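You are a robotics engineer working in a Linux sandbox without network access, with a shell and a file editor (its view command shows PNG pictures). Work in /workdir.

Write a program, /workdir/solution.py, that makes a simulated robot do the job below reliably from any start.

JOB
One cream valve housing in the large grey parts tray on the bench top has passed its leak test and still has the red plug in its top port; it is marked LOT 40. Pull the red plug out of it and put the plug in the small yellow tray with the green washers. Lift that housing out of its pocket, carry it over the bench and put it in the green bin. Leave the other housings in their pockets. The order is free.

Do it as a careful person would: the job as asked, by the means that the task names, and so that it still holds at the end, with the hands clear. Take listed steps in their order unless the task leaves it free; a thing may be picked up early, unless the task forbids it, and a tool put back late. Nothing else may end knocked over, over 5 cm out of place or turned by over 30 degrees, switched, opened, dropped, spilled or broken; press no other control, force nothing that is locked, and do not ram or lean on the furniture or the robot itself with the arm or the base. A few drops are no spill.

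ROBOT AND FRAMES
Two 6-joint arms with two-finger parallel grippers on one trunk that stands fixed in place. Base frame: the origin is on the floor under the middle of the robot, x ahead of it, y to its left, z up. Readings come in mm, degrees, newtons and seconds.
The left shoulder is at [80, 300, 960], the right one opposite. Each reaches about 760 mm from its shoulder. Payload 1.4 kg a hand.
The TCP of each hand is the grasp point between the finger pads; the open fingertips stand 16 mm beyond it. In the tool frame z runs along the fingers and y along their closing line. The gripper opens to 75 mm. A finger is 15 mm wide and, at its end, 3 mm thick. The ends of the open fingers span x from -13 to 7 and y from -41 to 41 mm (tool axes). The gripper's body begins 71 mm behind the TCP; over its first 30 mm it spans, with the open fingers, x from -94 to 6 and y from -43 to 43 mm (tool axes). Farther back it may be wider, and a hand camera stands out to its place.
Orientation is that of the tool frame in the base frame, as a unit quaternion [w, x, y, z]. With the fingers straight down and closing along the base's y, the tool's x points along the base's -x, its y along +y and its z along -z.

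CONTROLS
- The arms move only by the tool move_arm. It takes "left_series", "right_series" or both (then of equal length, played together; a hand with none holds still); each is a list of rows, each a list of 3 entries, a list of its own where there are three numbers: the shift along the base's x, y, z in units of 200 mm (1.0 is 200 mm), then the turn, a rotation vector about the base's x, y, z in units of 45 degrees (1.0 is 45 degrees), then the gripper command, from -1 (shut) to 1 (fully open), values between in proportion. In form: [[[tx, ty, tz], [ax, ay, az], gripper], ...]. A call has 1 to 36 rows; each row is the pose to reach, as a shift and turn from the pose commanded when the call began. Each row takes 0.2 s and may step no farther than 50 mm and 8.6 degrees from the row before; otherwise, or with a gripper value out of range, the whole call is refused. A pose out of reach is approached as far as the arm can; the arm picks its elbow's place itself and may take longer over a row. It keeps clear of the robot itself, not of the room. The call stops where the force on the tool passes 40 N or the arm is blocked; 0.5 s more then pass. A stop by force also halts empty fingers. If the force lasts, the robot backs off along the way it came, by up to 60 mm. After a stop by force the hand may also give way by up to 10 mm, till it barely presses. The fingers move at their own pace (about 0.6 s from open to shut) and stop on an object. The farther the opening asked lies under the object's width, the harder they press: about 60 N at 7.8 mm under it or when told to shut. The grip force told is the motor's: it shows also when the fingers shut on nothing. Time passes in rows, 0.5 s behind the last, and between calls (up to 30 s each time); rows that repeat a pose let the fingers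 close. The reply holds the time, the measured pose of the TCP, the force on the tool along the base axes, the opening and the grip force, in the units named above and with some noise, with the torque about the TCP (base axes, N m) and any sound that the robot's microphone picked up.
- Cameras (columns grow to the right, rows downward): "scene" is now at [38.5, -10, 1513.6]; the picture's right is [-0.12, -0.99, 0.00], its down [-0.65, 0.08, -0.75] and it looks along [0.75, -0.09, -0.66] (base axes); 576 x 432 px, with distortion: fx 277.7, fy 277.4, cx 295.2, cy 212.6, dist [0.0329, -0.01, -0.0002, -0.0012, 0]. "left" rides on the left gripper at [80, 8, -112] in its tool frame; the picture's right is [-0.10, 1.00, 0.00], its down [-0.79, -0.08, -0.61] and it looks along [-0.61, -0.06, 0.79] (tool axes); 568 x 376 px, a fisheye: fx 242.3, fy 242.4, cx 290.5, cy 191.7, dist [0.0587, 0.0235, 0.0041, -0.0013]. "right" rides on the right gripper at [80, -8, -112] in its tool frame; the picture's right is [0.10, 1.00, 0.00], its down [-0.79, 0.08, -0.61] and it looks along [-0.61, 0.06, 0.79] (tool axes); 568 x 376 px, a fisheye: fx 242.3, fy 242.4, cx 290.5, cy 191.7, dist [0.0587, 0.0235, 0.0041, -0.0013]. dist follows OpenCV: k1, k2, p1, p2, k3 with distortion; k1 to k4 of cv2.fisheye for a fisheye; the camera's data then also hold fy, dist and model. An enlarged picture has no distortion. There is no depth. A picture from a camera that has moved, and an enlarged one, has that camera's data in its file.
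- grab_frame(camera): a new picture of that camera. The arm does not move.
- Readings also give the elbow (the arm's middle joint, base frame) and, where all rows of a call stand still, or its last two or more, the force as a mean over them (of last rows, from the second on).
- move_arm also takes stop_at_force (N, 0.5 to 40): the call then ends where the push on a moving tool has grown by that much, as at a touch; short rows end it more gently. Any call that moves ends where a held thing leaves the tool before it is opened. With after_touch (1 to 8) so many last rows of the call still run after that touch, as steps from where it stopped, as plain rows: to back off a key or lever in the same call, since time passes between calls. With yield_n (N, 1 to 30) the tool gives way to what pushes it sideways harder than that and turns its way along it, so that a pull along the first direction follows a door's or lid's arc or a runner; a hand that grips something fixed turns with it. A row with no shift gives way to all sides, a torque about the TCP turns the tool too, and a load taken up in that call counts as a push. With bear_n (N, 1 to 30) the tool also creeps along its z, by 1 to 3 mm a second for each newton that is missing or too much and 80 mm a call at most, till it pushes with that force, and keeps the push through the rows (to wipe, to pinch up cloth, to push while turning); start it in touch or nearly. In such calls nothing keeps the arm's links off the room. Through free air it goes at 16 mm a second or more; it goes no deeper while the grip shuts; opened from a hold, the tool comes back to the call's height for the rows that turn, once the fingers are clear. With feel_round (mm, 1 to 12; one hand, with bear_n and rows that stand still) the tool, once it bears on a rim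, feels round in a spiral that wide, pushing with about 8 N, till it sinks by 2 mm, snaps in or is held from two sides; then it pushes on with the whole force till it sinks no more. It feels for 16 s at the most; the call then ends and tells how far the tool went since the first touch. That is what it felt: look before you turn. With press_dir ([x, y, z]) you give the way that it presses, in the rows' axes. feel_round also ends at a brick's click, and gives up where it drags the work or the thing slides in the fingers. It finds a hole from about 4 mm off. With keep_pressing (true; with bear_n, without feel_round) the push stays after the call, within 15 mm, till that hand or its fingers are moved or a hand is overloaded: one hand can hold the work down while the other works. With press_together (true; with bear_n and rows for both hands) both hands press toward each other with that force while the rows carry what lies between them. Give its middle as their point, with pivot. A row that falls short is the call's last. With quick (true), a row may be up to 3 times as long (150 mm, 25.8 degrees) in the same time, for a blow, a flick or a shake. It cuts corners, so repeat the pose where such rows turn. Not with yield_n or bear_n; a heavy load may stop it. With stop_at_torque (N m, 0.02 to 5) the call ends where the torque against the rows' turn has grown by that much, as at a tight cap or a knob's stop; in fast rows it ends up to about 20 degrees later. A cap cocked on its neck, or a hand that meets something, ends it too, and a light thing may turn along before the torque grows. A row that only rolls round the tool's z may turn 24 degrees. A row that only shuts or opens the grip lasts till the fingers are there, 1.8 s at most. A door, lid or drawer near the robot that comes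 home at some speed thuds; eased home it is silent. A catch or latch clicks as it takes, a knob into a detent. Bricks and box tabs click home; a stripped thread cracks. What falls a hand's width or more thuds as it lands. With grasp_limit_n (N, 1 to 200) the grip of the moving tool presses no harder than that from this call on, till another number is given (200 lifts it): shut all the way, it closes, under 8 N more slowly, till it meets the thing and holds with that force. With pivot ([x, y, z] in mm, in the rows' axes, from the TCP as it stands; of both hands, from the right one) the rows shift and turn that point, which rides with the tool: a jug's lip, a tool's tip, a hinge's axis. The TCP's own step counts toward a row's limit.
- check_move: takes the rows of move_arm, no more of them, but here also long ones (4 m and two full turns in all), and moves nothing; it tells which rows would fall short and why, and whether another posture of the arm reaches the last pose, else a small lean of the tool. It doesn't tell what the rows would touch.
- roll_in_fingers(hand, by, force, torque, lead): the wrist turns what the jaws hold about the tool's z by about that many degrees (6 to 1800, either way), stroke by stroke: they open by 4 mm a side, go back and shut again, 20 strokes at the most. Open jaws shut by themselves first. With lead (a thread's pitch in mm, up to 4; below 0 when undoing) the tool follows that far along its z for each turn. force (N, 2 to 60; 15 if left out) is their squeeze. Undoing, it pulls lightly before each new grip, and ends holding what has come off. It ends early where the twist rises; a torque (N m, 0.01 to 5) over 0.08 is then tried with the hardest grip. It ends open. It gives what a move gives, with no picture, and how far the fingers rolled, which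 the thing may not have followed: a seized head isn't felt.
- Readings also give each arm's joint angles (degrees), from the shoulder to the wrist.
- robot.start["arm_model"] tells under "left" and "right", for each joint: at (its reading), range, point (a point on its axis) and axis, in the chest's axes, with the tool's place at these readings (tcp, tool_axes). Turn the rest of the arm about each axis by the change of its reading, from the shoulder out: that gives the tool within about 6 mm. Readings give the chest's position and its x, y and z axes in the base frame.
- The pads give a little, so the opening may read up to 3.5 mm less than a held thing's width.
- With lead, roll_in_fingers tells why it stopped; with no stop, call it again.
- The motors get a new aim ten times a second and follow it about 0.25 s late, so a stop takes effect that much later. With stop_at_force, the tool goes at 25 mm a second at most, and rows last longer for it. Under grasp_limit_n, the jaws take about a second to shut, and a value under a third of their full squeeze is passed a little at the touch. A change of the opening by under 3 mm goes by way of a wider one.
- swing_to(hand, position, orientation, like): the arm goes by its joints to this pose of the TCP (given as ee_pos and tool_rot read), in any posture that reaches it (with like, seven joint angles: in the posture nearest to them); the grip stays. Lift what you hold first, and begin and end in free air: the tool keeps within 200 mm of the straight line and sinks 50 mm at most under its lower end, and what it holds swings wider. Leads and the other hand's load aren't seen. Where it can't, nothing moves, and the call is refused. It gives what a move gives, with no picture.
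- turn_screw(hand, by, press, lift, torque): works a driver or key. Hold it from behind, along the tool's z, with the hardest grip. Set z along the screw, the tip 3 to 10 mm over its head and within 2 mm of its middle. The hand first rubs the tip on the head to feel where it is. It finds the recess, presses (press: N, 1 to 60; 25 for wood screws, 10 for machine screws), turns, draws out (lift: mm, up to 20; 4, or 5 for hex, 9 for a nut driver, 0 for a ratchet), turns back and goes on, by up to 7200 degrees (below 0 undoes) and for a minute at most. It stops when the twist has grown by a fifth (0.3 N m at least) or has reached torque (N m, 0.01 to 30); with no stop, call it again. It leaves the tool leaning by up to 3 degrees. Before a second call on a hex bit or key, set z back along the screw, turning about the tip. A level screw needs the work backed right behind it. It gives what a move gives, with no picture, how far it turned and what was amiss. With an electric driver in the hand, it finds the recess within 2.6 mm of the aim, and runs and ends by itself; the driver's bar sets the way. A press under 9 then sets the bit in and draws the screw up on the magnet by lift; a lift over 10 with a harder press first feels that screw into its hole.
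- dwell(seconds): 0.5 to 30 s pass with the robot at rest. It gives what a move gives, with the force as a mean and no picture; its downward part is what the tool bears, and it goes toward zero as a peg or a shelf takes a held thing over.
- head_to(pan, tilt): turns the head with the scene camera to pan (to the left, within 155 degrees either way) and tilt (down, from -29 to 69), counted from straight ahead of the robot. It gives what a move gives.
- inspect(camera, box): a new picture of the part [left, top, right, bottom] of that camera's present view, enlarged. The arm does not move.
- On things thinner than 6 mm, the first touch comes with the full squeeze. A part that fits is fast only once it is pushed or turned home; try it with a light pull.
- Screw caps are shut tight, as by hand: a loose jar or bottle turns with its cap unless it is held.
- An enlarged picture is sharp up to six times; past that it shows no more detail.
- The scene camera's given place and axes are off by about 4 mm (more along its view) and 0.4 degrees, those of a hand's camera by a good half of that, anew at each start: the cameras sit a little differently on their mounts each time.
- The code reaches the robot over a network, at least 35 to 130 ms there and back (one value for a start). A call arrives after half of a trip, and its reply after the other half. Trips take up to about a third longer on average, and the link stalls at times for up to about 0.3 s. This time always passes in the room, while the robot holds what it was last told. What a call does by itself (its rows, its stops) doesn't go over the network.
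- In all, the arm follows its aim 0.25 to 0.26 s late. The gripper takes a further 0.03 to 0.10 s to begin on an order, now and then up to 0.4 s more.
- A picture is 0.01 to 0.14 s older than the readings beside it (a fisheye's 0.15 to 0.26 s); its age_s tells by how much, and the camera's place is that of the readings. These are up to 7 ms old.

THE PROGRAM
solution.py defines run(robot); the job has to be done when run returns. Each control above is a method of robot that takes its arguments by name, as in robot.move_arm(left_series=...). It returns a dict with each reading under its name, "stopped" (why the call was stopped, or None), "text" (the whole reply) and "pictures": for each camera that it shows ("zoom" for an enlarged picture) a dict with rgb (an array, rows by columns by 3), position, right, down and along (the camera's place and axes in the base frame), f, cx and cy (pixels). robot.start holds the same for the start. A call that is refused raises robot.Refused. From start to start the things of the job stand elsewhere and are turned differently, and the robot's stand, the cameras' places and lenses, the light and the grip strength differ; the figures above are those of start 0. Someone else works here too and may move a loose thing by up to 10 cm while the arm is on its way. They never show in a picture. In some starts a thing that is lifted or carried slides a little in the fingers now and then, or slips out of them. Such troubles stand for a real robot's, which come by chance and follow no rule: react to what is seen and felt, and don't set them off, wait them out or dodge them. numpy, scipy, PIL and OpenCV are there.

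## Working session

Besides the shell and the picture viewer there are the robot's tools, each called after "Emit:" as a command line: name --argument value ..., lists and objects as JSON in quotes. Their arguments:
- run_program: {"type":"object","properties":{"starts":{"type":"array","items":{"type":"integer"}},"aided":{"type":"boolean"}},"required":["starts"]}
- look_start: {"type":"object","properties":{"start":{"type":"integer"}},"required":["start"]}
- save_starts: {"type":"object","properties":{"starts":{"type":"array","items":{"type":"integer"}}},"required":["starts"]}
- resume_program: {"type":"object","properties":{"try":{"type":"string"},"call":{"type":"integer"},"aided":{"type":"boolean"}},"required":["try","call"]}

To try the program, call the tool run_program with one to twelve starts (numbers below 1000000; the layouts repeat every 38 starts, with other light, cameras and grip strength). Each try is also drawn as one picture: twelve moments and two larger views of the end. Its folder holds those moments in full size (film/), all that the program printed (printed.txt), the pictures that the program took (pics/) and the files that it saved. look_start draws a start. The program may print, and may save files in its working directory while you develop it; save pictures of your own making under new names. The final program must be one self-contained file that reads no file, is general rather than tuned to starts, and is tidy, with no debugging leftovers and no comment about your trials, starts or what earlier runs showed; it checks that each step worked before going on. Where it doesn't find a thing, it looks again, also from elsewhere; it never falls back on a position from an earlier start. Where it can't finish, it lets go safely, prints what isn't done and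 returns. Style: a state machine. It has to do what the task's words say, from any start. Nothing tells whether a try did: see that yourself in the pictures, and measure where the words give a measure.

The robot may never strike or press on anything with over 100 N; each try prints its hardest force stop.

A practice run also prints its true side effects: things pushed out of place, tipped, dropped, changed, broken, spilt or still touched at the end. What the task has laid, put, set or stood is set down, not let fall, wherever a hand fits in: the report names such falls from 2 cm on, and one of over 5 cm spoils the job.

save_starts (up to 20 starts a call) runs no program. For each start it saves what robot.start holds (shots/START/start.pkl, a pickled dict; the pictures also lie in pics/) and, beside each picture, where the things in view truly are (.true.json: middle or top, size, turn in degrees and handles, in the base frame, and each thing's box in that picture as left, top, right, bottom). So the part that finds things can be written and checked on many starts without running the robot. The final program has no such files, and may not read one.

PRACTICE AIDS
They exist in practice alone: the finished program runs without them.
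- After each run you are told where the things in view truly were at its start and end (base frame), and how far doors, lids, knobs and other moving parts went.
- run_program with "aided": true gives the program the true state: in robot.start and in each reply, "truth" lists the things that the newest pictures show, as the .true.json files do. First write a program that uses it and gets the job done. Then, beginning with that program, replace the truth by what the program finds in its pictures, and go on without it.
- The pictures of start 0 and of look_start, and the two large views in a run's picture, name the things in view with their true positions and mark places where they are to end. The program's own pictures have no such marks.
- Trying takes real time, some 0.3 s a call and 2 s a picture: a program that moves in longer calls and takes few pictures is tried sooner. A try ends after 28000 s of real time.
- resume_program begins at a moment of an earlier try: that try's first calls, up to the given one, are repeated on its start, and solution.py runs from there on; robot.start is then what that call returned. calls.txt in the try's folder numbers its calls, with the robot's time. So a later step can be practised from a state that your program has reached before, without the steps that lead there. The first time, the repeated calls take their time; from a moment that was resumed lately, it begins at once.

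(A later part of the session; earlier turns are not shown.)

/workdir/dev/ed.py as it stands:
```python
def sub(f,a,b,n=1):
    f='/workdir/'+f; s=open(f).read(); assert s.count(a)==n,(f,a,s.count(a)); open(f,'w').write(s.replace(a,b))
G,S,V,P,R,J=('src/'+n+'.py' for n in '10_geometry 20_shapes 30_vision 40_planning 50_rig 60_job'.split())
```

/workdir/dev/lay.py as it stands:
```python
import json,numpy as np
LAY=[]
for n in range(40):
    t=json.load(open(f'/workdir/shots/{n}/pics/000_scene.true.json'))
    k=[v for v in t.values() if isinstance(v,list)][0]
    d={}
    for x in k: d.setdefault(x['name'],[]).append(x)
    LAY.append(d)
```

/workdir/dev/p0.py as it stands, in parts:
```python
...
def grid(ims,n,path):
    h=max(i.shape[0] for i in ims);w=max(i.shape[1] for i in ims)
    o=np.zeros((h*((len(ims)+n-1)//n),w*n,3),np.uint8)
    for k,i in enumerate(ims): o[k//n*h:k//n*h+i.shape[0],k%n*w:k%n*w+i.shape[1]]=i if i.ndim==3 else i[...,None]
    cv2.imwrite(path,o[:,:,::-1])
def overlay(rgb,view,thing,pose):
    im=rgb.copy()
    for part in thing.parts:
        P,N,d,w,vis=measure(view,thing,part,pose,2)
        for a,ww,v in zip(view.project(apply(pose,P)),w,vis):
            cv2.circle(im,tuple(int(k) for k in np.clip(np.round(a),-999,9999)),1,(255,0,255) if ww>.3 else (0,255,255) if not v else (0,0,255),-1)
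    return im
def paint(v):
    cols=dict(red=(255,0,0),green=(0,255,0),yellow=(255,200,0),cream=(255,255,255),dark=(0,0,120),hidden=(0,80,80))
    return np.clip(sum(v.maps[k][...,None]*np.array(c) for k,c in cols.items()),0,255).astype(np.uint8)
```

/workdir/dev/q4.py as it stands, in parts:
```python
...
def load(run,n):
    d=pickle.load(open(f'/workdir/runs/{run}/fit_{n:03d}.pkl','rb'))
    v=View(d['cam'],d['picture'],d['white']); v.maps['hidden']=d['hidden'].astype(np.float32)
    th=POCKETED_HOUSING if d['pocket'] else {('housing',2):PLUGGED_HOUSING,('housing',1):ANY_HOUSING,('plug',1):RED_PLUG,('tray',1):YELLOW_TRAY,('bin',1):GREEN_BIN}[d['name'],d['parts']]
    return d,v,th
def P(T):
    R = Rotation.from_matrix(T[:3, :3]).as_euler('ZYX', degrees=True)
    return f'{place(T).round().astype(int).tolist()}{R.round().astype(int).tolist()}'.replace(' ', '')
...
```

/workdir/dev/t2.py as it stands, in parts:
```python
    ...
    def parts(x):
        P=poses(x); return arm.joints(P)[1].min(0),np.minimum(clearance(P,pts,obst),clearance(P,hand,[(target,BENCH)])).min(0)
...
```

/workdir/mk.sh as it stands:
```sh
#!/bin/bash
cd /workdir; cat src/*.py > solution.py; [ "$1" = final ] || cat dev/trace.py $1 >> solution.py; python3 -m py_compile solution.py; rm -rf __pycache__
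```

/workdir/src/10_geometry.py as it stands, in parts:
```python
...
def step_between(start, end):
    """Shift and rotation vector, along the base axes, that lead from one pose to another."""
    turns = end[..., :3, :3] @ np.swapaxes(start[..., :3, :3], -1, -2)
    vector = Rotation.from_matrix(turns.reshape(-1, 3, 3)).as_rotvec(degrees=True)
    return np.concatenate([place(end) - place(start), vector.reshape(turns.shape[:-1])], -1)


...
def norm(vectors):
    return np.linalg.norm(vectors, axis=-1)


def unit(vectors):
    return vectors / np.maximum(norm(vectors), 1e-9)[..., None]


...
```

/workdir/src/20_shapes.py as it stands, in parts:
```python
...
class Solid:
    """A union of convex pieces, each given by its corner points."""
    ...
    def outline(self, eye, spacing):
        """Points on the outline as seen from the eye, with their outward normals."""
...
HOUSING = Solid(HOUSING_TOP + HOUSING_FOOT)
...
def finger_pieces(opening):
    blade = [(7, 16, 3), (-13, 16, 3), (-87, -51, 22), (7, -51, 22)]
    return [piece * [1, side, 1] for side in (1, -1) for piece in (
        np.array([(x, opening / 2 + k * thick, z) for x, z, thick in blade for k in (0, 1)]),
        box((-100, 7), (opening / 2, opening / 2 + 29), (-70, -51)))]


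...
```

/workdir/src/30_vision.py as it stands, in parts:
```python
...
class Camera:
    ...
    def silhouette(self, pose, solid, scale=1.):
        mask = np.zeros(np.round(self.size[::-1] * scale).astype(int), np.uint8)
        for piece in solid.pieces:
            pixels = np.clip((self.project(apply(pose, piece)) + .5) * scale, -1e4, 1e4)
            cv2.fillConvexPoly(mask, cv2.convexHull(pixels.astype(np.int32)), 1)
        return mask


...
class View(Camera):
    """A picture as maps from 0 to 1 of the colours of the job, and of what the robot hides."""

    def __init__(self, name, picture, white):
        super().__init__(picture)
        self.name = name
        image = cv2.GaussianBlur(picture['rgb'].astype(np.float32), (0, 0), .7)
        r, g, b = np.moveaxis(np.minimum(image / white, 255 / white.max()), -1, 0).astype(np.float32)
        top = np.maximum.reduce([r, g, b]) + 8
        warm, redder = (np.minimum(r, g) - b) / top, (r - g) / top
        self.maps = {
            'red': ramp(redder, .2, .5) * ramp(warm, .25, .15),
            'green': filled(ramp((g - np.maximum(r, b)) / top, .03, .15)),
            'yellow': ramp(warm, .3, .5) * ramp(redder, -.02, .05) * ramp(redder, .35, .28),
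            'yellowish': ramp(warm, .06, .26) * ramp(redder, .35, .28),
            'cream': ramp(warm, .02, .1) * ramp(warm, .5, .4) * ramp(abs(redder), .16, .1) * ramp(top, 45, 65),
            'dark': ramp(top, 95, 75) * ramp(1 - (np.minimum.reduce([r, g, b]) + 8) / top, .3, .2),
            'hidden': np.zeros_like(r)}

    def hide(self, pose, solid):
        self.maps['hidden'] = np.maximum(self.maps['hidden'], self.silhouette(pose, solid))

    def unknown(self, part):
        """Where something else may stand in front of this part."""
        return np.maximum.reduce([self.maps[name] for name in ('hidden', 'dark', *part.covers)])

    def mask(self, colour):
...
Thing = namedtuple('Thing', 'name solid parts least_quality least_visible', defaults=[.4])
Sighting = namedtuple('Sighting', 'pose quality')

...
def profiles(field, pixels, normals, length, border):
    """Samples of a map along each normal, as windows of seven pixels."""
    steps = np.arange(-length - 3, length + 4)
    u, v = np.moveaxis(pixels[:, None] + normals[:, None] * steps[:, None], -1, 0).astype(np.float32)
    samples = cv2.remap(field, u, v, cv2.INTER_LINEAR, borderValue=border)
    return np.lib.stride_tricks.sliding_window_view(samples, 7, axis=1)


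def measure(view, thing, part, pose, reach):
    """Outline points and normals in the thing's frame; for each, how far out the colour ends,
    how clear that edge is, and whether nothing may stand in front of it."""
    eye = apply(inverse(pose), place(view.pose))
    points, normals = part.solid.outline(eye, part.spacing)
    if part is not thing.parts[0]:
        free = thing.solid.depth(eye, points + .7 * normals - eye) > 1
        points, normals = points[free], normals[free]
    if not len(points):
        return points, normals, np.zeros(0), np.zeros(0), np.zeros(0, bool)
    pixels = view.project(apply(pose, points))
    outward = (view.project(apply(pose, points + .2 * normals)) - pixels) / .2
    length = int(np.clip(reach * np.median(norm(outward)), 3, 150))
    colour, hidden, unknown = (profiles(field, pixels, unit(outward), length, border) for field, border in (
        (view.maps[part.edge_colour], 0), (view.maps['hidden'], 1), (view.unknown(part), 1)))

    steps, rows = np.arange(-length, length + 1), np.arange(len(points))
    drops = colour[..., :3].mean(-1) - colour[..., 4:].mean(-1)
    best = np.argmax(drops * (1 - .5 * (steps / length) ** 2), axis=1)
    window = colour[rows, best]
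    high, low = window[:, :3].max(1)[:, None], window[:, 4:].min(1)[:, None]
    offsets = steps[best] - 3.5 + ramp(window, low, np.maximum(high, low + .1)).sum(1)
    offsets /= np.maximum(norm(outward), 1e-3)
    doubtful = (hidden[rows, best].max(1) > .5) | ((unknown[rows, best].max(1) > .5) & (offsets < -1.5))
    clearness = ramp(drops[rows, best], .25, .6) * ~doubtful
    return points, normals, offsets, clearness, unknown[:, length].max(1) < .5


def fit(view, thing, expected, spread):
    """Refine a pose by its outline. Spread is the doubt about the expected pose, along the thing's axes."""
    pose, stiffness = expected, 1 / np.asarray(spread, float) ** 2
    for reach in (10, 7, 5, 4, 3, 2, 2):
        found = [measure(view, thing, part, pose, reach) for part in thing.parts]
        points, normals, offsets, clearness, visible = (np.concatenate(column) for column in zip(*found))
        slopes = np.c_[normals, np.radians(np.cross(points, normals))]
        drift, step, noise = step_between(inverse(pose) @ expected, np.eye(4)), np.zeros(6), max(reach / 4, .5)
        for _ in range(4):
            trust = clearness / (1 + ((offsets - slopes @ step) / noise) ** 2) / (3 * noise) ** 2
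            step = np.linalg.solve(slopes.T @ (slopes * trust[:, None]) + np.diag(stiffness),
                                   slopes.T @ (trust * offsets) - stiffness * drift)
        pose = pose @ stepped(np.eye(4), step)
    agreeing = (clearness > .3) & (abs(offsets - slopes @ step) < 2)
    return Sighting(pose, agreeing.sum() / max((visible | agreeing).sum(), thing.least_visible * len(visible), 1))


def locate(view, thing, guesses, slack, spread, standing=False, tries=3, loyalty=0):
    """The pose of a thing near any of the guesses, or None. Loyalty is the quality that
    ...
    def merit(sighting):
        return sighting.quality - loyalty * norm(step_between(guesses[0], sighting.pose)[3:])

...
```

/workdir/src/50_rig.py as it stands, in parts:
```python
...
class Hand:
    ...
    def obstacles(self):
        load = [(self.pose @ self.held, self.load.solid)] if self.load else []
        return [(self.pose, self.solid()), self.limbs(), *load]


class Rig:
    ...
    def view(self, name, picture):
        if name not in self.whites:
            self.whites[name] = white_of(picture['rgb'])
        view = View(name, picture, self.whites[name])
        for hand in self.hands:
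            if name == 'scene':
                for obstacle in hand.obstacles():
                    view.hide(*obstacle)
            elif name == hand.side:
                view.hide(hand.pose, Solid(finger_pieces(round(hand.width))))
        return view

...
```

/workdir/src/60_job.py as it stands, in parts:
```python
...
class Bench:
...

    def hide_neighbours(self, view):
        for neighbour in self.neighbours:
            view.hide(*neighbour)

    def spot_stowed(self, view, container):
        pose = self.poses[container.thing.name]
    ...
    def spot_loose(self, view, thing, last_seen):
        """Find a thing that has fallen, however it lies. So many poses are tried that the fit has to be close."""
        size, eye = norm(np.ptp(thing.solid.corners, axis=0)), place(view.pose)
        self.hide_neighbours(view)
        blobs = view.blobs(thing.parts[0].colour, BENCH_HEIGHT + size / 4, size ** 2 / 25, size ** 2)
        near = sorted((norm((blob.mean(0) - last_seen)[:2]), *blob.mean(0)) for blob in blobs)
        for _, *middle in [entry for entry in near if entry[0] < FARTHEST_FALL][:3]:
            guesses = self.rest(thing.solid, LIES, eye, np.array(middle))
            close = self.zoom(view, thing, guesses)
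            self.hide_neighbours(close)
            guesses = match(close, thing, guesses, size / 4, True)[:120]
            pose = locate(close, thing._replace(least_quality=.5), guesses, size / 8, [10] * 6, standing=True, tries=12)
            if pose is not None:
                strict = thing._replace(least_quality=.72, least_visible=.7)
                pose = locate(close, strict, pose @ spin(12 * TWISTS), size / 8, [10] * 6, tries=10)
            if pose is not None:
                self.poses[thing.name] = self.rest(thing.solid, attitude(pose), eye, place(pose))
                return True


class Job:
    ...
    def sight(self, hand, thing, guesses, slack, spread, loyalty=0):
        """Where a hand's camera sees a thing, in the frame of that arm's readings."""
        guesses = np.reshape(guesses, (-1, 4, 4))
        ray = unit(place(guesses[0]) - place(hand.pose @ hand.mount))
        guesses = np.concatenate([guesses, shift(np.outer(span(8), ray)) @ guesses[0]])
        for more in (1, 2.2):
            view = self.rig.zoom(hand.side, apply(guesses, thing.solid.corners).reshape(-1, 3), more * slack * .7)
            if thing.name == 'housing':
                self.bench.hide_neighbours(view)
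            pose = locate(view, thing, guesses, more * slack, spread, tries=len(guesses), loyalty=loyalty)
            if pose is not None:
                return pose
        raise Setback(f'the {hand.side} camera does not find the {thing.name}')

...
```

Emit:
resume_program --try "030_start1036" --call 126 --aided true

```text
start 1036: the program ran to its end; ended at 130 s after 4 calls; force stops 0; side effects: housing plugged is still touched; picture: runs/032_start1036/film.png
truly, at the start (base frame, mm): valve housing middle [526.0, 163.0, 960.0], turned 0.0 degrees; red port plug middle [521.0, 163.0, 993.0], turned 0.0 degrees; yellow small parts tray middle [501.0, 3.0, 912.0], turned 80.0 degrees; green parts bin middle [525.0, -269.0, 962.0], turned 41.0 degrees; valve housing middle [526.0, 373.0, 960.0], turned 0.0 degrees; parts tray middle [575.0, 320.0, 911.0], turned 90.0 degrees; valve housing middle [526.0, 478.0, 960.0], turned 0.0 degrees; top spares drawer middle [567.0, -363.0, 762.0], slid to 0.0 (shut 0.0, open 400.0); fibre sealing washer middle [488.0, 39.0, 905.0], turned 80.0 degrees; fibre sealing washer middle [489.0, 35.0, 908.0], turned 80.0 degrees; fibre sealing washer middle [529.0, 28.0, 905.0], turned 80.0 degrees; top tool drawer middle [567.0, 82.0, 762.0], slid to 0.0 (shut 0.0, open 400.0); fibre sealing washer middle [508.0, -2.0, 905.0], turned 80.0 degrees; fibre sealing washer middle [475.0, -23.0, 905.0], turned 80.0 degrees; fibre sealing washer middle [513.0, -31.0, 908.0], turned 80.0 degrees; fibre sealing washer middle [515.0, -34.0, 905.0], turned 80.0 degrees
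truly, at the end (base frame, mm): valve housing middle [471.0, 171.0, 1053.0], turned -53.0 degrees; red port plug middle [506.0, 22.0, 919.0], turned -122.0 degrees; yellow small parts tray middle [501.0, 3.0, 912.0], turned 80.0 degrees; green parts bin middle [525.0, -269.0, 962.0], turned 41.0 degrees; fibre sealing washer middle [489.0, 36.0, 908.0], turned 80.0 degrees; fibre sealing washer middle [488.0, 39.0, 905.0], turned 80.0 degrees; fibre sealing washer middle [529.0, 28.0, 905.0], turned 80.0 degrees; valve housing middle [526.0, 373.0, 960.0], turned 0.0 degrees; fibre sealing washer middle [510.0, 0.0, 905.0], turned 79.0 degrees; fibre sealing washer middle [475.0, -23.0, 905.0], turned 80.0 degrees; parts tray middle [575.0, 320.0, 911.0], turned 90.0 degrees; fibre sealing washer middle [513.0, -31.0, 908.0], turned 80.0 degrees; fibre sealing washer middle [515.0, -34.0, 905.0], turned 80.0 degrees; valve housing middle [526.0, 478.0, 960.0], turned 0.0 degrees; top tool drawer middle [567.0, 82.0, 762.0], slid to 0.0 (shut 0.0, open 400.0)
truly, parts that move: top spares drawer slides from 0 (shut) to 400 (open) mm: 0 at the start, 0 to 0 on the way, 0 at the end; top tool drawer slides from 0 (shut) to 400 (open) mm: 0 at the start, 0 to 0 on the way, 0 at the end; second spares drawer slides from 0 (shut) to 400 (open) mm: 0 at the start, 0 to 0 on the way, 0 at the end; second tool drawer slides from 0 (shut) to 400 (open) mm: 0 at the start, 0 to 0 on the way, 0 at the end
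[('valve housing', [471.0, 171.0, 1053.0], -53.0, 46), ('green parts bin', [525.0, -269.0, 962.0], 41.0, 0), ('valve housing', [526.0, 373.0, 960.0], 0.0, 0), ('valve housing', [526.0, 478.0, 960.0], 0.0, 0)]
{'left_ee_pos': [437.2, 212.8, 1059.1], 'left_tool_rot': [0.524, 0.579, 0.62, 0.073], 'left_ft_force': [2.5, 0.2, -0.5], 'left_wrist_torque': [0.03, 0.05, 0.05], 'left_grip_width': 37.4, 'left_gripper_force': 50.6, 'left_joint angles': [8.5, -19.6, 0.0, 126.9, 11.4, 66.4, -63.4], 'left_elbow': [-7.6, 311.8, 1208.4], 'right_ee_pos': [459.3, 133.0, 1111.7], 'right_tool_rot': [-0.45, 0.819, -0.354, -0.034], 'right_ft_force': [1.7, 1.4, 1.9], 'right_wrist_torque': [-0.03, 0.06, -0.02], 'right_grip_width': 63.7, 'right_gripper_force': 0.1, 'right_joint angles': [45.7, 35.1, 0.0, 45.9, 48.1, 69.9, -78.0], 'right_elbow': [181.6, -176.0, 1176.2]}
```

```bash
cd /workdir; ./mk.sh; python3 -c "
import cv2,numpy as np
a=cv2.imread('runs/032_start1036/z.png');b=cv2.imread('pics/sheet.png')
b=cv2.resize(b,(1200,b.shape[0]*1200//b.shape[1])); b=np.pad(b,((0,0),(0,a.shape[1]-1200),(0,0)))
cv2.imwrite('pics/p.png',np.vstack([a,b]))"
```

```text
(no output)
```

View /workdir/pics/p.png

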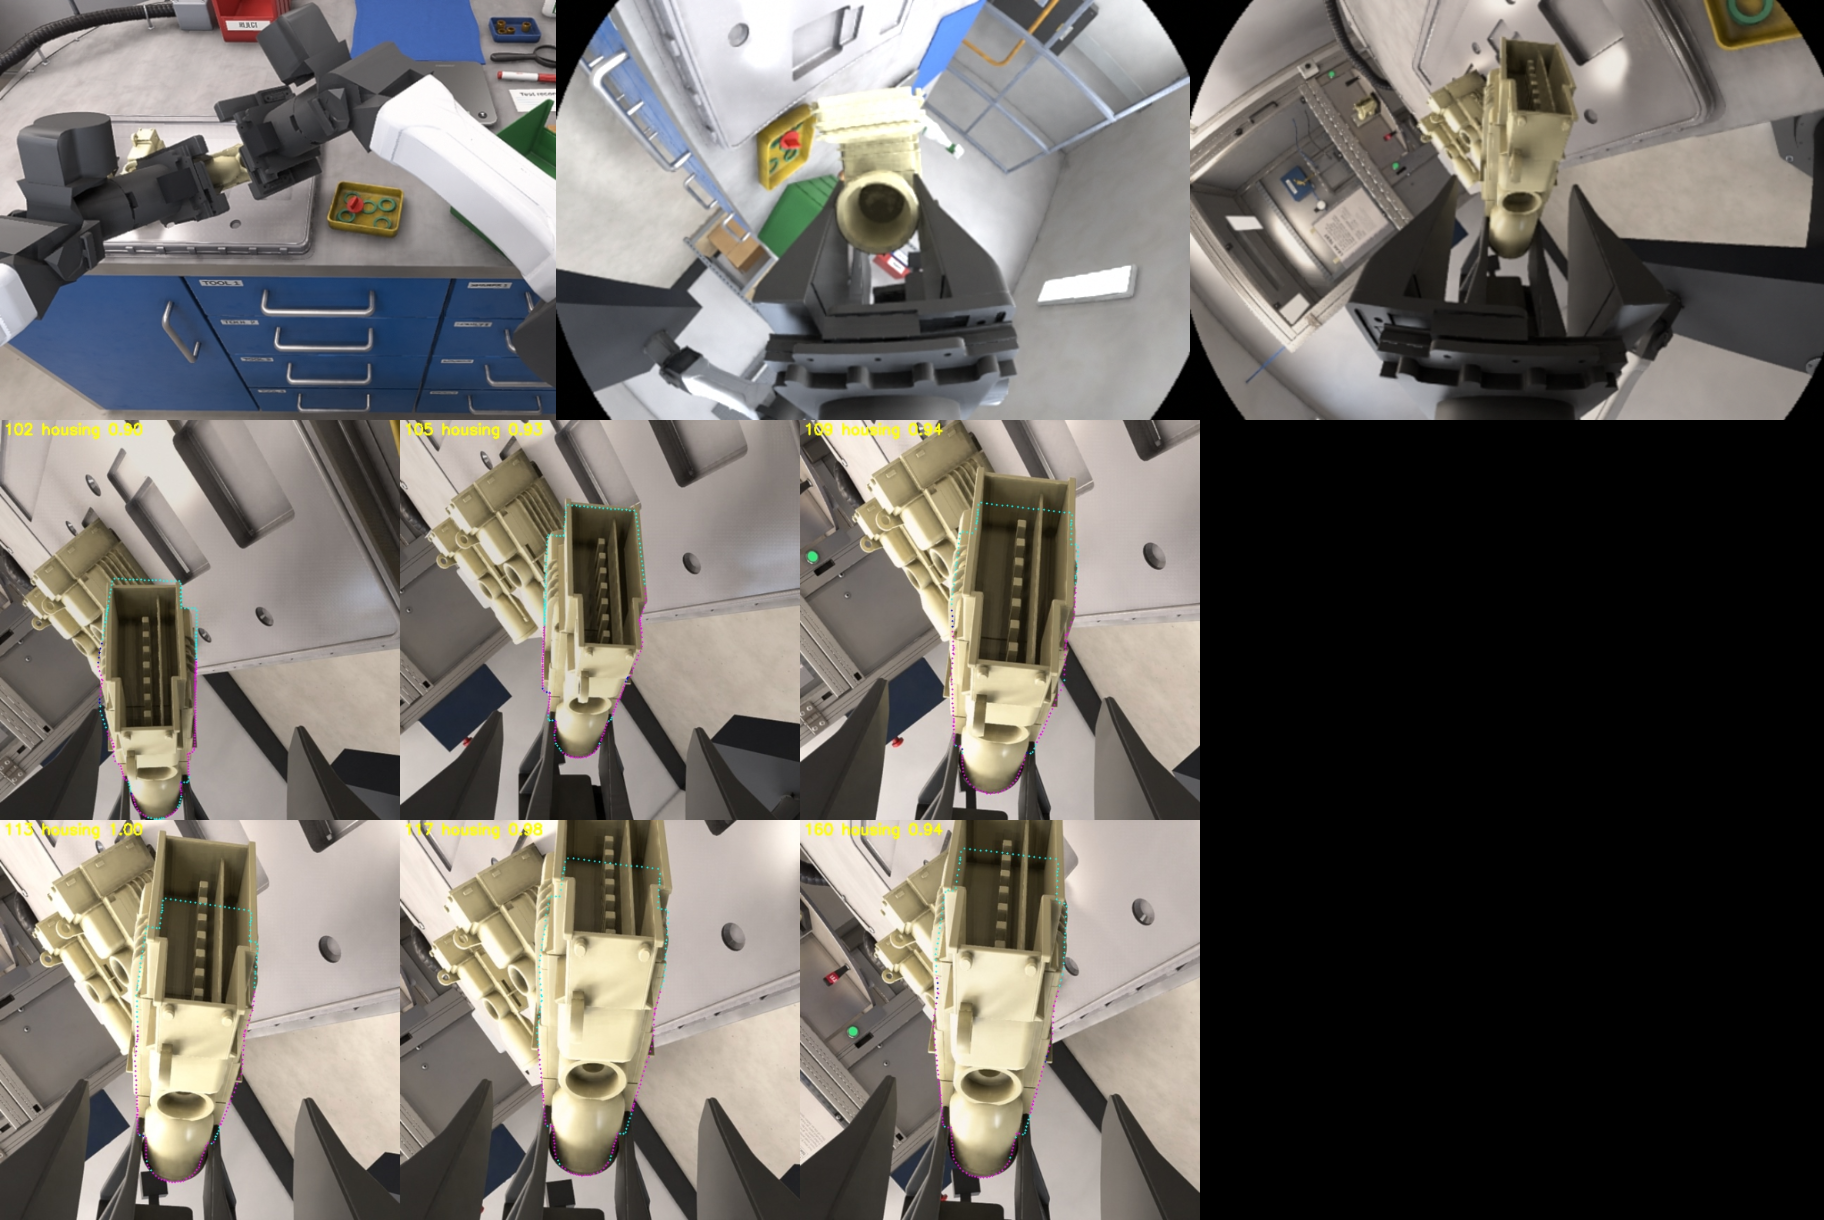

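```bash
cd /workdir; cat dev/q4.py | head -40; python3 - <<'E'
exec(open('/workdir/dev/ed.py').read())
sub(V, '''    """A picture as maps from 0 to 1 of the colours of the job, and of what the robot hides."""''',
       '''    """A picture as maps from 0 to 1 of the colours of the job, of what is hidden and of look-alikes."""''')
sub(V, '''            'hidden': np.zeros_like(r)}

    def hide(self, pose, solid):
        self.maps['hidden'] = np.maximum(self.maps['hidden'], self.silhouette(pose, solid))

    def unknown(self, part):
        """Where something else may stand in front of this part."""
        return np.maximum.reduce([self.maps[name] for name in ('hidden', 'dark', *part.covers)])
''', '''            'hidden': np.zeros_like(r), 'alike': np.zeros_like(r)}

    def mark(self, name, solids):
        for pose, solid in solids:
            self.maps[name] = np.maximum(self.maps[name], self.silhouette(pose, solid))

    def covered(self, part):
        """Where something else may stand in front of this part."""
        return np.maximum.reduce([self.maps[name] for name in ('hidden', 'dark', *part.covers)])

    def unknown(self, part):
        """Where the colour does not tell whether this part is there."""
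        return np.maximum(self.covered(part), self.maps['alike'])
''')
sub(V, '''    colour, hidden, unknown = (profiles(field, pixels, unit(outward), length, border) for field, border in (
        (view.maps[part.edge_colour], 0), (view.maps['hidden'], 1), (view.unknown(part), 1)))
''', '''    colour = profiles(view.maps[part.edge_colour], pixels, unit(outward), length, 0)
    hidden, covered, unknown = (profiles(field, pixels, unit(outward), length, 1)
                                for field in (view.maps['hidden'], view.covered(part), view.unknown(part)))
''')
sub(V, "((unknown[rows, best].max(1) > .5) & (offsets < -1.5))", "((covered[rows, best].max(1) > .5) & (offsets < -1.5))")
sub(V, "how clear that edge is, and whether nothing may stand in front of it.", "how clear that edge is, and whether an edge ought to show there.")
sub(R, '''                for obstacle in hand.obstacles():
                    view.hide(*obstacle)
''', '''                view.mark('hidden', hand.obstacles())
''')
sub(R, "view.hide(hand.pose, Solid(finger_pieces(round(hand.width))))", "view.mark('hidden', [(hand.pose, Solid(finger_pieces(round(hand.width))))])")
sub(J, '''    def hide_neighbours(self, view):
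        for neighbour in self.neighbours:
            view.hide(*neighbour)

''', '')
sub(J, "        self.hide_neighbours(view)\n", "        view.mark('hidden', self.neighbours)\n")
sub(J, "self.hide_neighbours(close)", "close.mark('hidden', self.neighbours)")
sub(J, '''            if thing.name == 'housing':
                self.bench.hide_neighbours(view)
''', '''            view.mark('alike', self.bench.neighbours)
''')
E
grep -n "hide" src/*.py dev/trace.py dev/drop.py dev/mkdrop.py | head; nproc
```

```text
exec(open('/workdir/dev/p0.py').read())
import sys
def load(run,n):
    d=pickle.load(open(f'/workdir/runs/{run}/fit_{n:03d}.pkl','rb'))
    v=View(d['cam'],d['picture'],d['white']); v.maps['hidden']=d['hidden'].astype(np.float32)
    th=POCKETED_HOUSING if d['pocket'] else {('housing',2):PLUGGED_HOUSING,('housing',1):ANY_HOUSING,('plug',1):RED_PLUG,('tray',1):YELLOW_TRAY,('bin',1):GREEN_BIN}[d['name'],d['parts']]
    return d,v,th
def P(T):
    R = Rotation.from_matrix(T[:3, :3]).as_euler('ZYX', degrees=True)
    return f'{place(T).round().astype(int).tolist()}{R.round().astype(int).tolist()}'.replace(' ', '')
if __name__=='__main__':
  for run,ns in (('019_start3',(15,18,23)),('019_start2',(15,19)),('019_start4',(15,22,26)),('019_start6',(20,24,52,56))):
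    for n in ns:
        d,v,th=load(run,n)
        g=np.reshape(d['guesses'],(-1,4,4))[0]
        out=[]
        for p in (-16,-8,0,8,16):
            s=match(v,th,[g@turn(Y,p)],45,False)[0]
            f=fit(v,th,s,(15,15,15,6,8,6)); out.append(f'{P(f.pose)} {f.quality:.2f}')
        print(run,n,*out)
2
```

```bash
cd /workdir; cat dev/p0.py; python3 - <<'E'
exec(open('/workdir/dev/ed.py').read())
sub(V, "return np.maximum(self.covered(part), self.maps['alike'])", "return np.maximum(self.covered(part), self.maps['alike'] * self.maps['cream'])")
E
cat > dev/q10.py <<'E'
__name__='x'
exec(open('/workdir/dev/q4.py').read())
import glob,os,re
from multiprocessing import Pool
def one(f):
    run,n=f.split('/')[-2],int(f[-7:-4])
    d,v,th=load(run,n)
    if d['cam']=='scene' or d['name']!='housing': return
    hid=d['hidden'].astype(np.uint8)
    dark=cv2.dilate((v.maps['dark']>.3).astype(np.uint8),np.ones((9,9)))
    if (hid&(v.maps['cream']>.5)).sum()<3000: return
    v.maps['alike']=hid.astype(np.float32); v.maps['hidden']=(hid&dark).astype(np.float32)
    a,k=d['args']
    new=locate(v,th._replace(least_quality=0),d['guesses'],*a,**k)
    # unmasked agreement
    def score(p):
        P_,N,o,c,vis=measure(v,th,th.parts[0],p,2); return int(((c>.3)&(abs(o)<1.2)).sum())
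    q=fit(v,th,new,a[1]).quality
    return run,n,d['cam'],step_between(d['pose'],new),score(d['pose']),score(new),d['q'],q,new
fs=sorted(glob.glob('/workdir/runs/029*/fit_*.pkl')+glob.glob('/workdir/runs/030*/fit_*.pkl'))
R_=[r for r in map(one,fs) if r]
pickle.dump(R_,open('/tmp/q10.pkl','wb'))
print(len(R_))
for r in R_:
    if norm(r[3][:3])>3 or norm(r[3][3:])>4: print(r[0],r[1],r[2],r[3].round().astype(int).tolist(),r[4],r[5],round(r[6],2),round(r[7],2))
E
time python3 dev/q10.py
```

```text
import pickle,time,glob
for f in ('10_geometry','20_shapes','30_vision','40_planning'): exec(open(f'/workdir/src/{f}.py').read())
exec(open('/workdir/dev/lay.py').read())
np.set_printoptions(precision=1,suppress=True,linewidth=160)
def start(n): return pickle.load(open(f'/workdir/shots/{n}/start.pkl','rb'))
def arms(s): return {h:Linkage(s['arm_model'][h],s['chest position']) for h in ('left','right')}
def truth(n,name,z=None):
    t=LAY[n][name][0]; return shift(t['centre'][:2]+[z if z is not None else t['centre'][2]])@turn(Z,t['yaw'])
def picture(n):
    d=json.load(open(n+'.json')); d['rgb']=cv2.imread(n+'.png')[:,:,::-1].copy(); return d
def grid(ims,n,path):
    h=max(i.shape[0] for i in ims);w=max(i.shape[1] for i in ims)
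    o=np.zeros((h*((len(ims)+n-1)//n),w*n,3),np.uint8)
    for k,i in enumerate(ims): o[k//n*h:k//n*h+i.shape[0],k%n*w:k%n*w+i.shape[1]]=i if i.ndim==3 else i[...,None]
    cv2.imwrite(path,o[:,:,::-1])
def overlay(rgb,view,thing,pose):
    im=rgb.copy()
    for part in thing.parts:
        P,N,d,w,vis=measure(view,thing,part,pose,2)
        for a,ww,v in zip(view.project(apply(pose,P)),w,vis):
            cv2.circle(im,tuple(int(k) for k in np.clip(np.round(a),-999,9999)),1,(255,0,255) if ww>.3 else (0,255,255) if not v else (0,0,255),-1)
    return im
def paint(v):
    cols=dict(red=(255,0,0),green=(0,255,0),yellow=(255,200,0),cream=(255,255,255),dark=(0,0,120),hidden=(0,80,80))
    return np.clip(sum(v.maps[k][...,None]*np.array(c) for k,c in cols.items()),0,255).astype(np.uint8)
186
029_start22 155 left [5, 0, 0, 0, 0, -1] 41 38 0.51 0.55
029_start22 157 left [4, 0, 0, 0, 0, -1] 41 39 0.5 0.57
029_start22 163 right [0, 4, -4, 1, 0, 2] 105 96 0.93 0.94
029_start22 166 right [0, 4, -3, 0, 1, 2] 102 137 0.92 0.98
029_start23 135 right [-2, -3, 3, -5, 5, 2] 109 118 0.76 0.81
029_start24 117 right [0, -3, 1, -5, 3, 1] 92 101 0.87 0.9
029_start24 128 right [0, 3, -1, 0, 0, 1] 89 89 0.83 0.85
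030_start1026 101 right [5, -2, -5, 4, 2, 4] 61 78 0.94 0.9
030_start1026 109 right [-12, 17, 6, -8, 0, -6] 99 105 0.93 0.95
030_start1026 115 right [-1, 3, 0, 1, 0, 0] 96 108 0.94 0.92
030_start1026 120 right [0, 0, 0, -3, 3, 2] 102 100 0.94 0.96
030_start1027 98 right [0, 4, -2, -1, 3, 3] 117 122 0.92 0.88
030_start1028 46 right [-7, -9, 6, 12, -6, 2] 115 152 0.77 0.68
030_start1028 54 right [-7, -10, 6, 12, -6, 2] 110 156 0.73 0.69
030_start1029 96 right [11, -15, -1, 3, 2, 3] 76 85 0.9 0.83
030_start1029 103 right [2, -2, 1, 2, -3, 0] 100 121 1.0 0.96
030_start1029 106 right [-3, 4, -2, 0, 3, -1] 76 103 0.95 0.96
030_start1029 120 right [-2, 3, 0, 0, 0, 0] 55 64 0.69 0.83
030_start1030 143 right [0, 4, -2, 2, 1, 2] 110 113 0.97 0.93
030_start1031 115 right [1, 2, -2, -1, 0, 0] 80 81 0.86 0.87
030_start1032 114 right [1, 3, -1, 4, -2, -1] 95 126 0.87 0.95
030_start1032 119 right [1, 4, -1, 1, 0, 1] 103 118 0.96 0.96
030_start1033 108 left [3, 0, 0, 0, 1, 0] 80 82 0.81 0.8
030_start1034 102 right [11, -13, -3, 5, 0, 6] 91 112 0.95 0.93
030_start1034 106 right [0, 3, -2, 2, 2, 2] 105 88 0.96 0.96
030_start1034 117 right [-25, -7, 16, 13, 7, 21] 49 50 0.51 0.74
030_start1034 119 right [-26, -3, 17, 1, 1, 2] 51 33 0.57 0.54
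030_start1034 121 right [-1, -4, 6, -7, 1, -1] 34 54 0.6 0.66
030_start1035 100 right [2, -6, 3, -2, -1, -1] 108 110 0.91 0.91
030_start1036 109 right [7, -1, -5, 6, 1, 5] 104 126 0.94 0.94
030_start1036 117 right [-1, 4, -1, 1, 0, 0] 99 115 0.98 0.97
030_start1036 144 right [-1, -11, 3, 1, -7, -10] 107 96 0.9 0.89
030_start1036 147 right [3, -7, 1, -1, -1, 0] 127 126 0.92 0.95
030_start1036 150 right [7, -6, -4, 5, 0, 3] 100 107 0.91 0.91
030_start1036 154 right [2, -10, 2, -4, 2, 1] 91 97 0.94 0.9
030_start1036 157 right [-1, 4, -1, 0, 2, 1] 97 109 0.96 0.93
030_start1036 160 right [-3, 6, 1, -1, 0, -1] 99 103 0.94 0.92
030_start1036 169 right [3, -5, -1, 1, 1, 1] 46 49 0.76 0.81
030_start1037 102 right [1, -4, 3, -3, 0, -1] 98 91 0.91 0.88
030_start1037 106 right [0, -3, 1, 0, -1, -1] 98 104 0.91 0.94
real	1m33.939s
user	1m28.786s
sys	0m4.142s
```

```bash
cd /workdir; python3 - <<'E'
exec(open('/workdir/dev/ed.py').read())
sub(V, "Sighting = namedtuple('Sighting', 'pose quality')", "# Quality is the share of the outline in plain view that lies on an edge, support that of the whole outline.\nSighting = namedtuple('Sighting', 'pose quality support')")
sub(V, '''    return Sighting(pose, agreeing.sum() / max((visible | agreeing).sum(), thing.least_visible * len(visible), 1))
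''', '''    in_view = max((visible | agreeing).sum(), thing.least_visible * len(visible), 1)
    return Sighting(pose, agreeing.sum() / in_view, agreeing.sum() / max(len(visible), 1))
''')
sub(V, "        return sighting.quality - loyalty * norm(step_between(guesses[0], sighting.pose)[3:])",
       "        turned = norm(step_between(guesses[0], sighting.pose)[3:])\n        return (sighting.quality + sighting.support) / 2 - loyalty * turned")
E
cat > dev/q11.py <<'E'
__name__='x'
exec(open('/workdir/dev/q4.py').read())
import sys
ims=[]
for a in sys.argv[1:]:
    run,n=a.split(':'); n=int(n)
    d,v,th=load(run,n)
    hid=d['hidden'].astype(np.uint8)
    dark=cv2.dilate((v.maps['dark']>.3).astype(np.uint8),np.ones((9,9)))
    v.maps['alike']=hid.astype(np.float32); v.maps['hidden']=(hid&dark).astype(np.float32)
    A,k=d['args']
    new=locate(v,th._replace(least_quality=0),d['guesses'],*A,**k)
    im=overlay(d['picture']['rgb'],v,th,new)
    cs,_=cv2.findContours(hid,cv2.RETR_LIST,cv2.CHAIN_APPROX_SIMPLE); cv2.drawContours(im,cs,-1,(0,255,0),1)
    cv2.putText(im,f'{run[-4:]}:{n}',(5,25),0,.8,(255,255,0),2)
    s=fit(v,th,new,A[1]); print(a,P(new),step_between(d['pose'],new).round(),round(s.quality,2),round(s.support,2))
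    ims.append(cv2.resize(im,(im.shape[1]*440//im.shape[0],440))[:,:480])
grid(ims,4,'/workdir/pics/p.png')
E
python3 dev/q11.py 030_start1036:{102,105,109,113,144,147,150,154} 030_start1026:109 030_start1029:96 030_start1034:{102,117}
```

```text
030_start1036:102 [464,172,1087][-52,9,53] [-1. -8.  3.  4. -6. -7.] 0.87 0.59
030_start1036:105 [468,176,1087][-51,9,50] [ 2. -5.  1. -2.  1. -0.] 0.95 0.72
030_start1036:109 [460,182,1082][-49,12,52] [ 7. -1. -5.  6.  1.  5.] 0.94 0.75
030_start1036:113 [462,181,1083][-49,11,50] [ 15. -15.  -5.   7.   2.   8.] 0.96 0.76
030_start1036:144 [457,149,1105][-59,13,51] [ -1. -11.   3.   1.  -7. -10.] 0.89 0.59
030_start1036:147 [460,155,1102][-56,15,49] [ 3. -6.  1. -1. -1. -0.] 0.95 0.75
030_start1036:150 [454,153,1105][-56,15,51] [ 7. -7. -4.  5.  0.  3.] 0.92 0.66
030_start1036:154 [455,155,1103][-56,13,49] [  9. -20.   0.  -0.   0.   3.] 0.93 0.69
030_start1026:109 [456,176,1093][-65,5,41] [-12.  17.   6.  -8.  -0.  -6.] 0.95 0.67
030_start1029:96 [453,171,1074][-45,12,66] [ 11. -11.  -3.   9.   0.   4.] 0.83 0.51
030_start1034:102 [480,203,1083][-53,8,62] [ 11. -13.  -3.   5.   0.   6.] 0.93 0.64
030_start1034:117 [466,204,1082][-63,2,53] [-25.  -7.  16.  13.   7.  21.] 0.74 0.51
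```

View /workdir/pics/p.png

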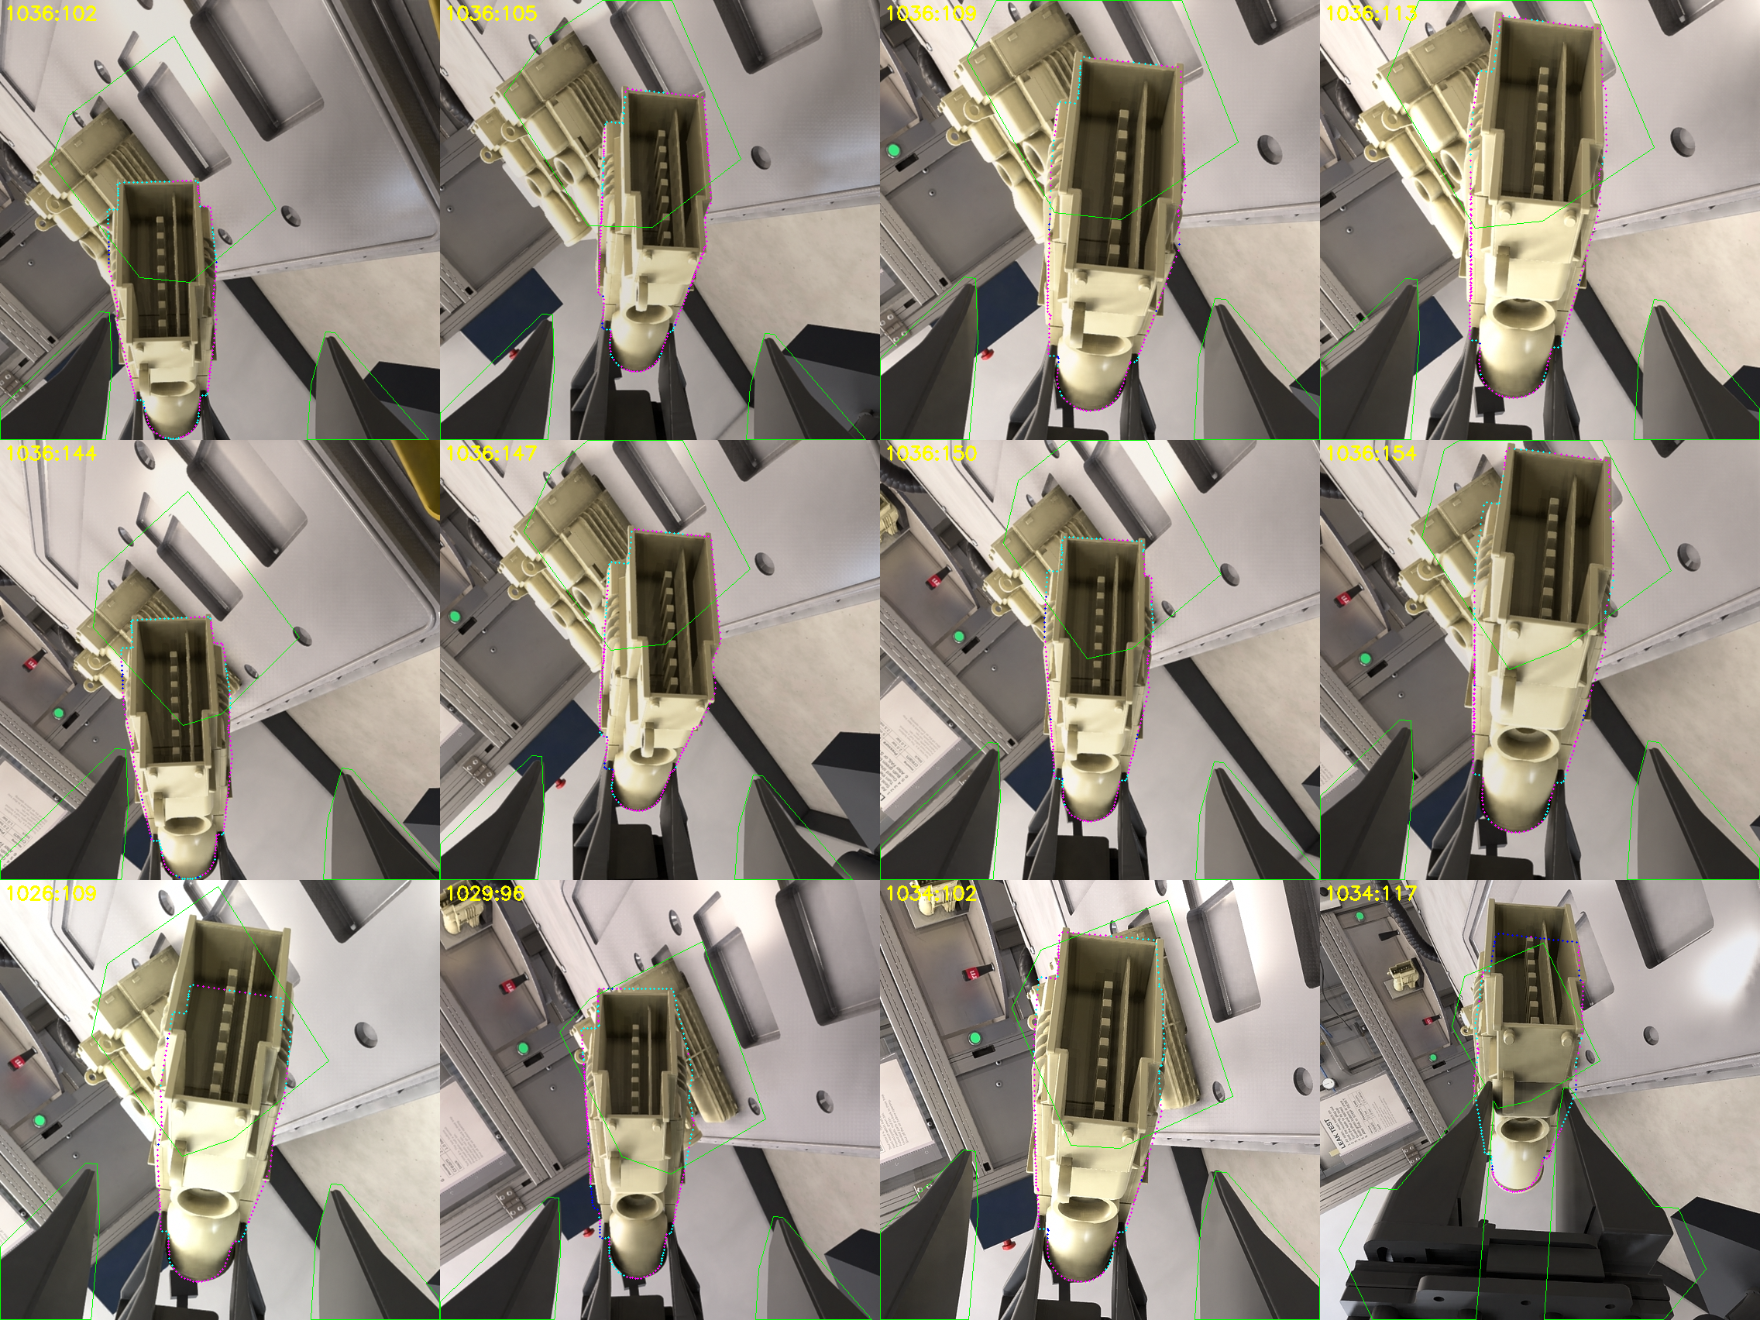

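```bash
cd /workdir; cat > dev/q12.py <<'E'
__name__='x'
exec(open('/workdir/dev/q4.py').read())
import sys
ims=[]
for a in sys.argv[1:]:
    run,n=a.split(':'); n=int(n)
    d,v,th=load(run,n)
    rgb=d['picture']['rgb']; v.maps['hidden']*=0
    image=cv2.GaussianBlur(rgb.astype(np.float32),(0,0),.7); r,g,b=np.moveaxis(image/d['white'],-1,0)
    top=np.maximum.reduce([r,g,b])+8; warm=(np.minimum(r,g)-b)/top; redder=(r-g)/top
    sil=cv2.erode(v.silhouette(d['pose'],HOUSING),np.ones((15,15)))>0
    bad=sil&(v.maps['cream']<.5)
    pc=lambda x:(np.percentile(x[bad],[10,50,90])*100).round().astype(int).tolist() if bad.any() else None
    print(a,d['white'].round(2)*100,int(bad.sum()),int(sil.sum()),'warm',pc(warm),'redder',pc(redder),'top',pc(top/100))
    for im in (rgb,paint(v)): ims.append(cv2.resize(im,(im.shape[1]*400//im.shape[0],400))[:,:420])
grid(ims,4,'/workdir/pics/p.png')
E
python3 dev/q12.py 030_start1026:109 030_start1034:117 030_start1037:106 030_start1028:46 030_start1029:120 029_start22:155
```

```text
030_start1026:109 [103. 101.  97.] 11118 55064 warm [-2, 3, 32] redder [-2, -2, 8] top [45, 261, 262]
030_start1034:117 [104. 100.  96.] 5099 29976 warm [13, 29, 34] redder [2, 7, 10] top [30, 46, 55]
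030_start1037:106 [100. 101. 100.] 15519 58093 warm [22, 26, 30] redder [5, 14, 31] top [37, 55, 90]
030_start1028:46 [101. 100.  99.] 6354 66366 warm [-4, -1, 26] redder [-2, -1, 5] top [45, 51, 166]
030_start1029:120 [105.  99.  97.] 2274 25019 warm [-7, 2, 30] redder [-5, -4, 8] top [46, 261, 271]
029_start22:155 [103.  99.  99.] 5145 34240 warm [-1, 1, 28] redder [-2, 0, 9] top [44, 193, 244]
```

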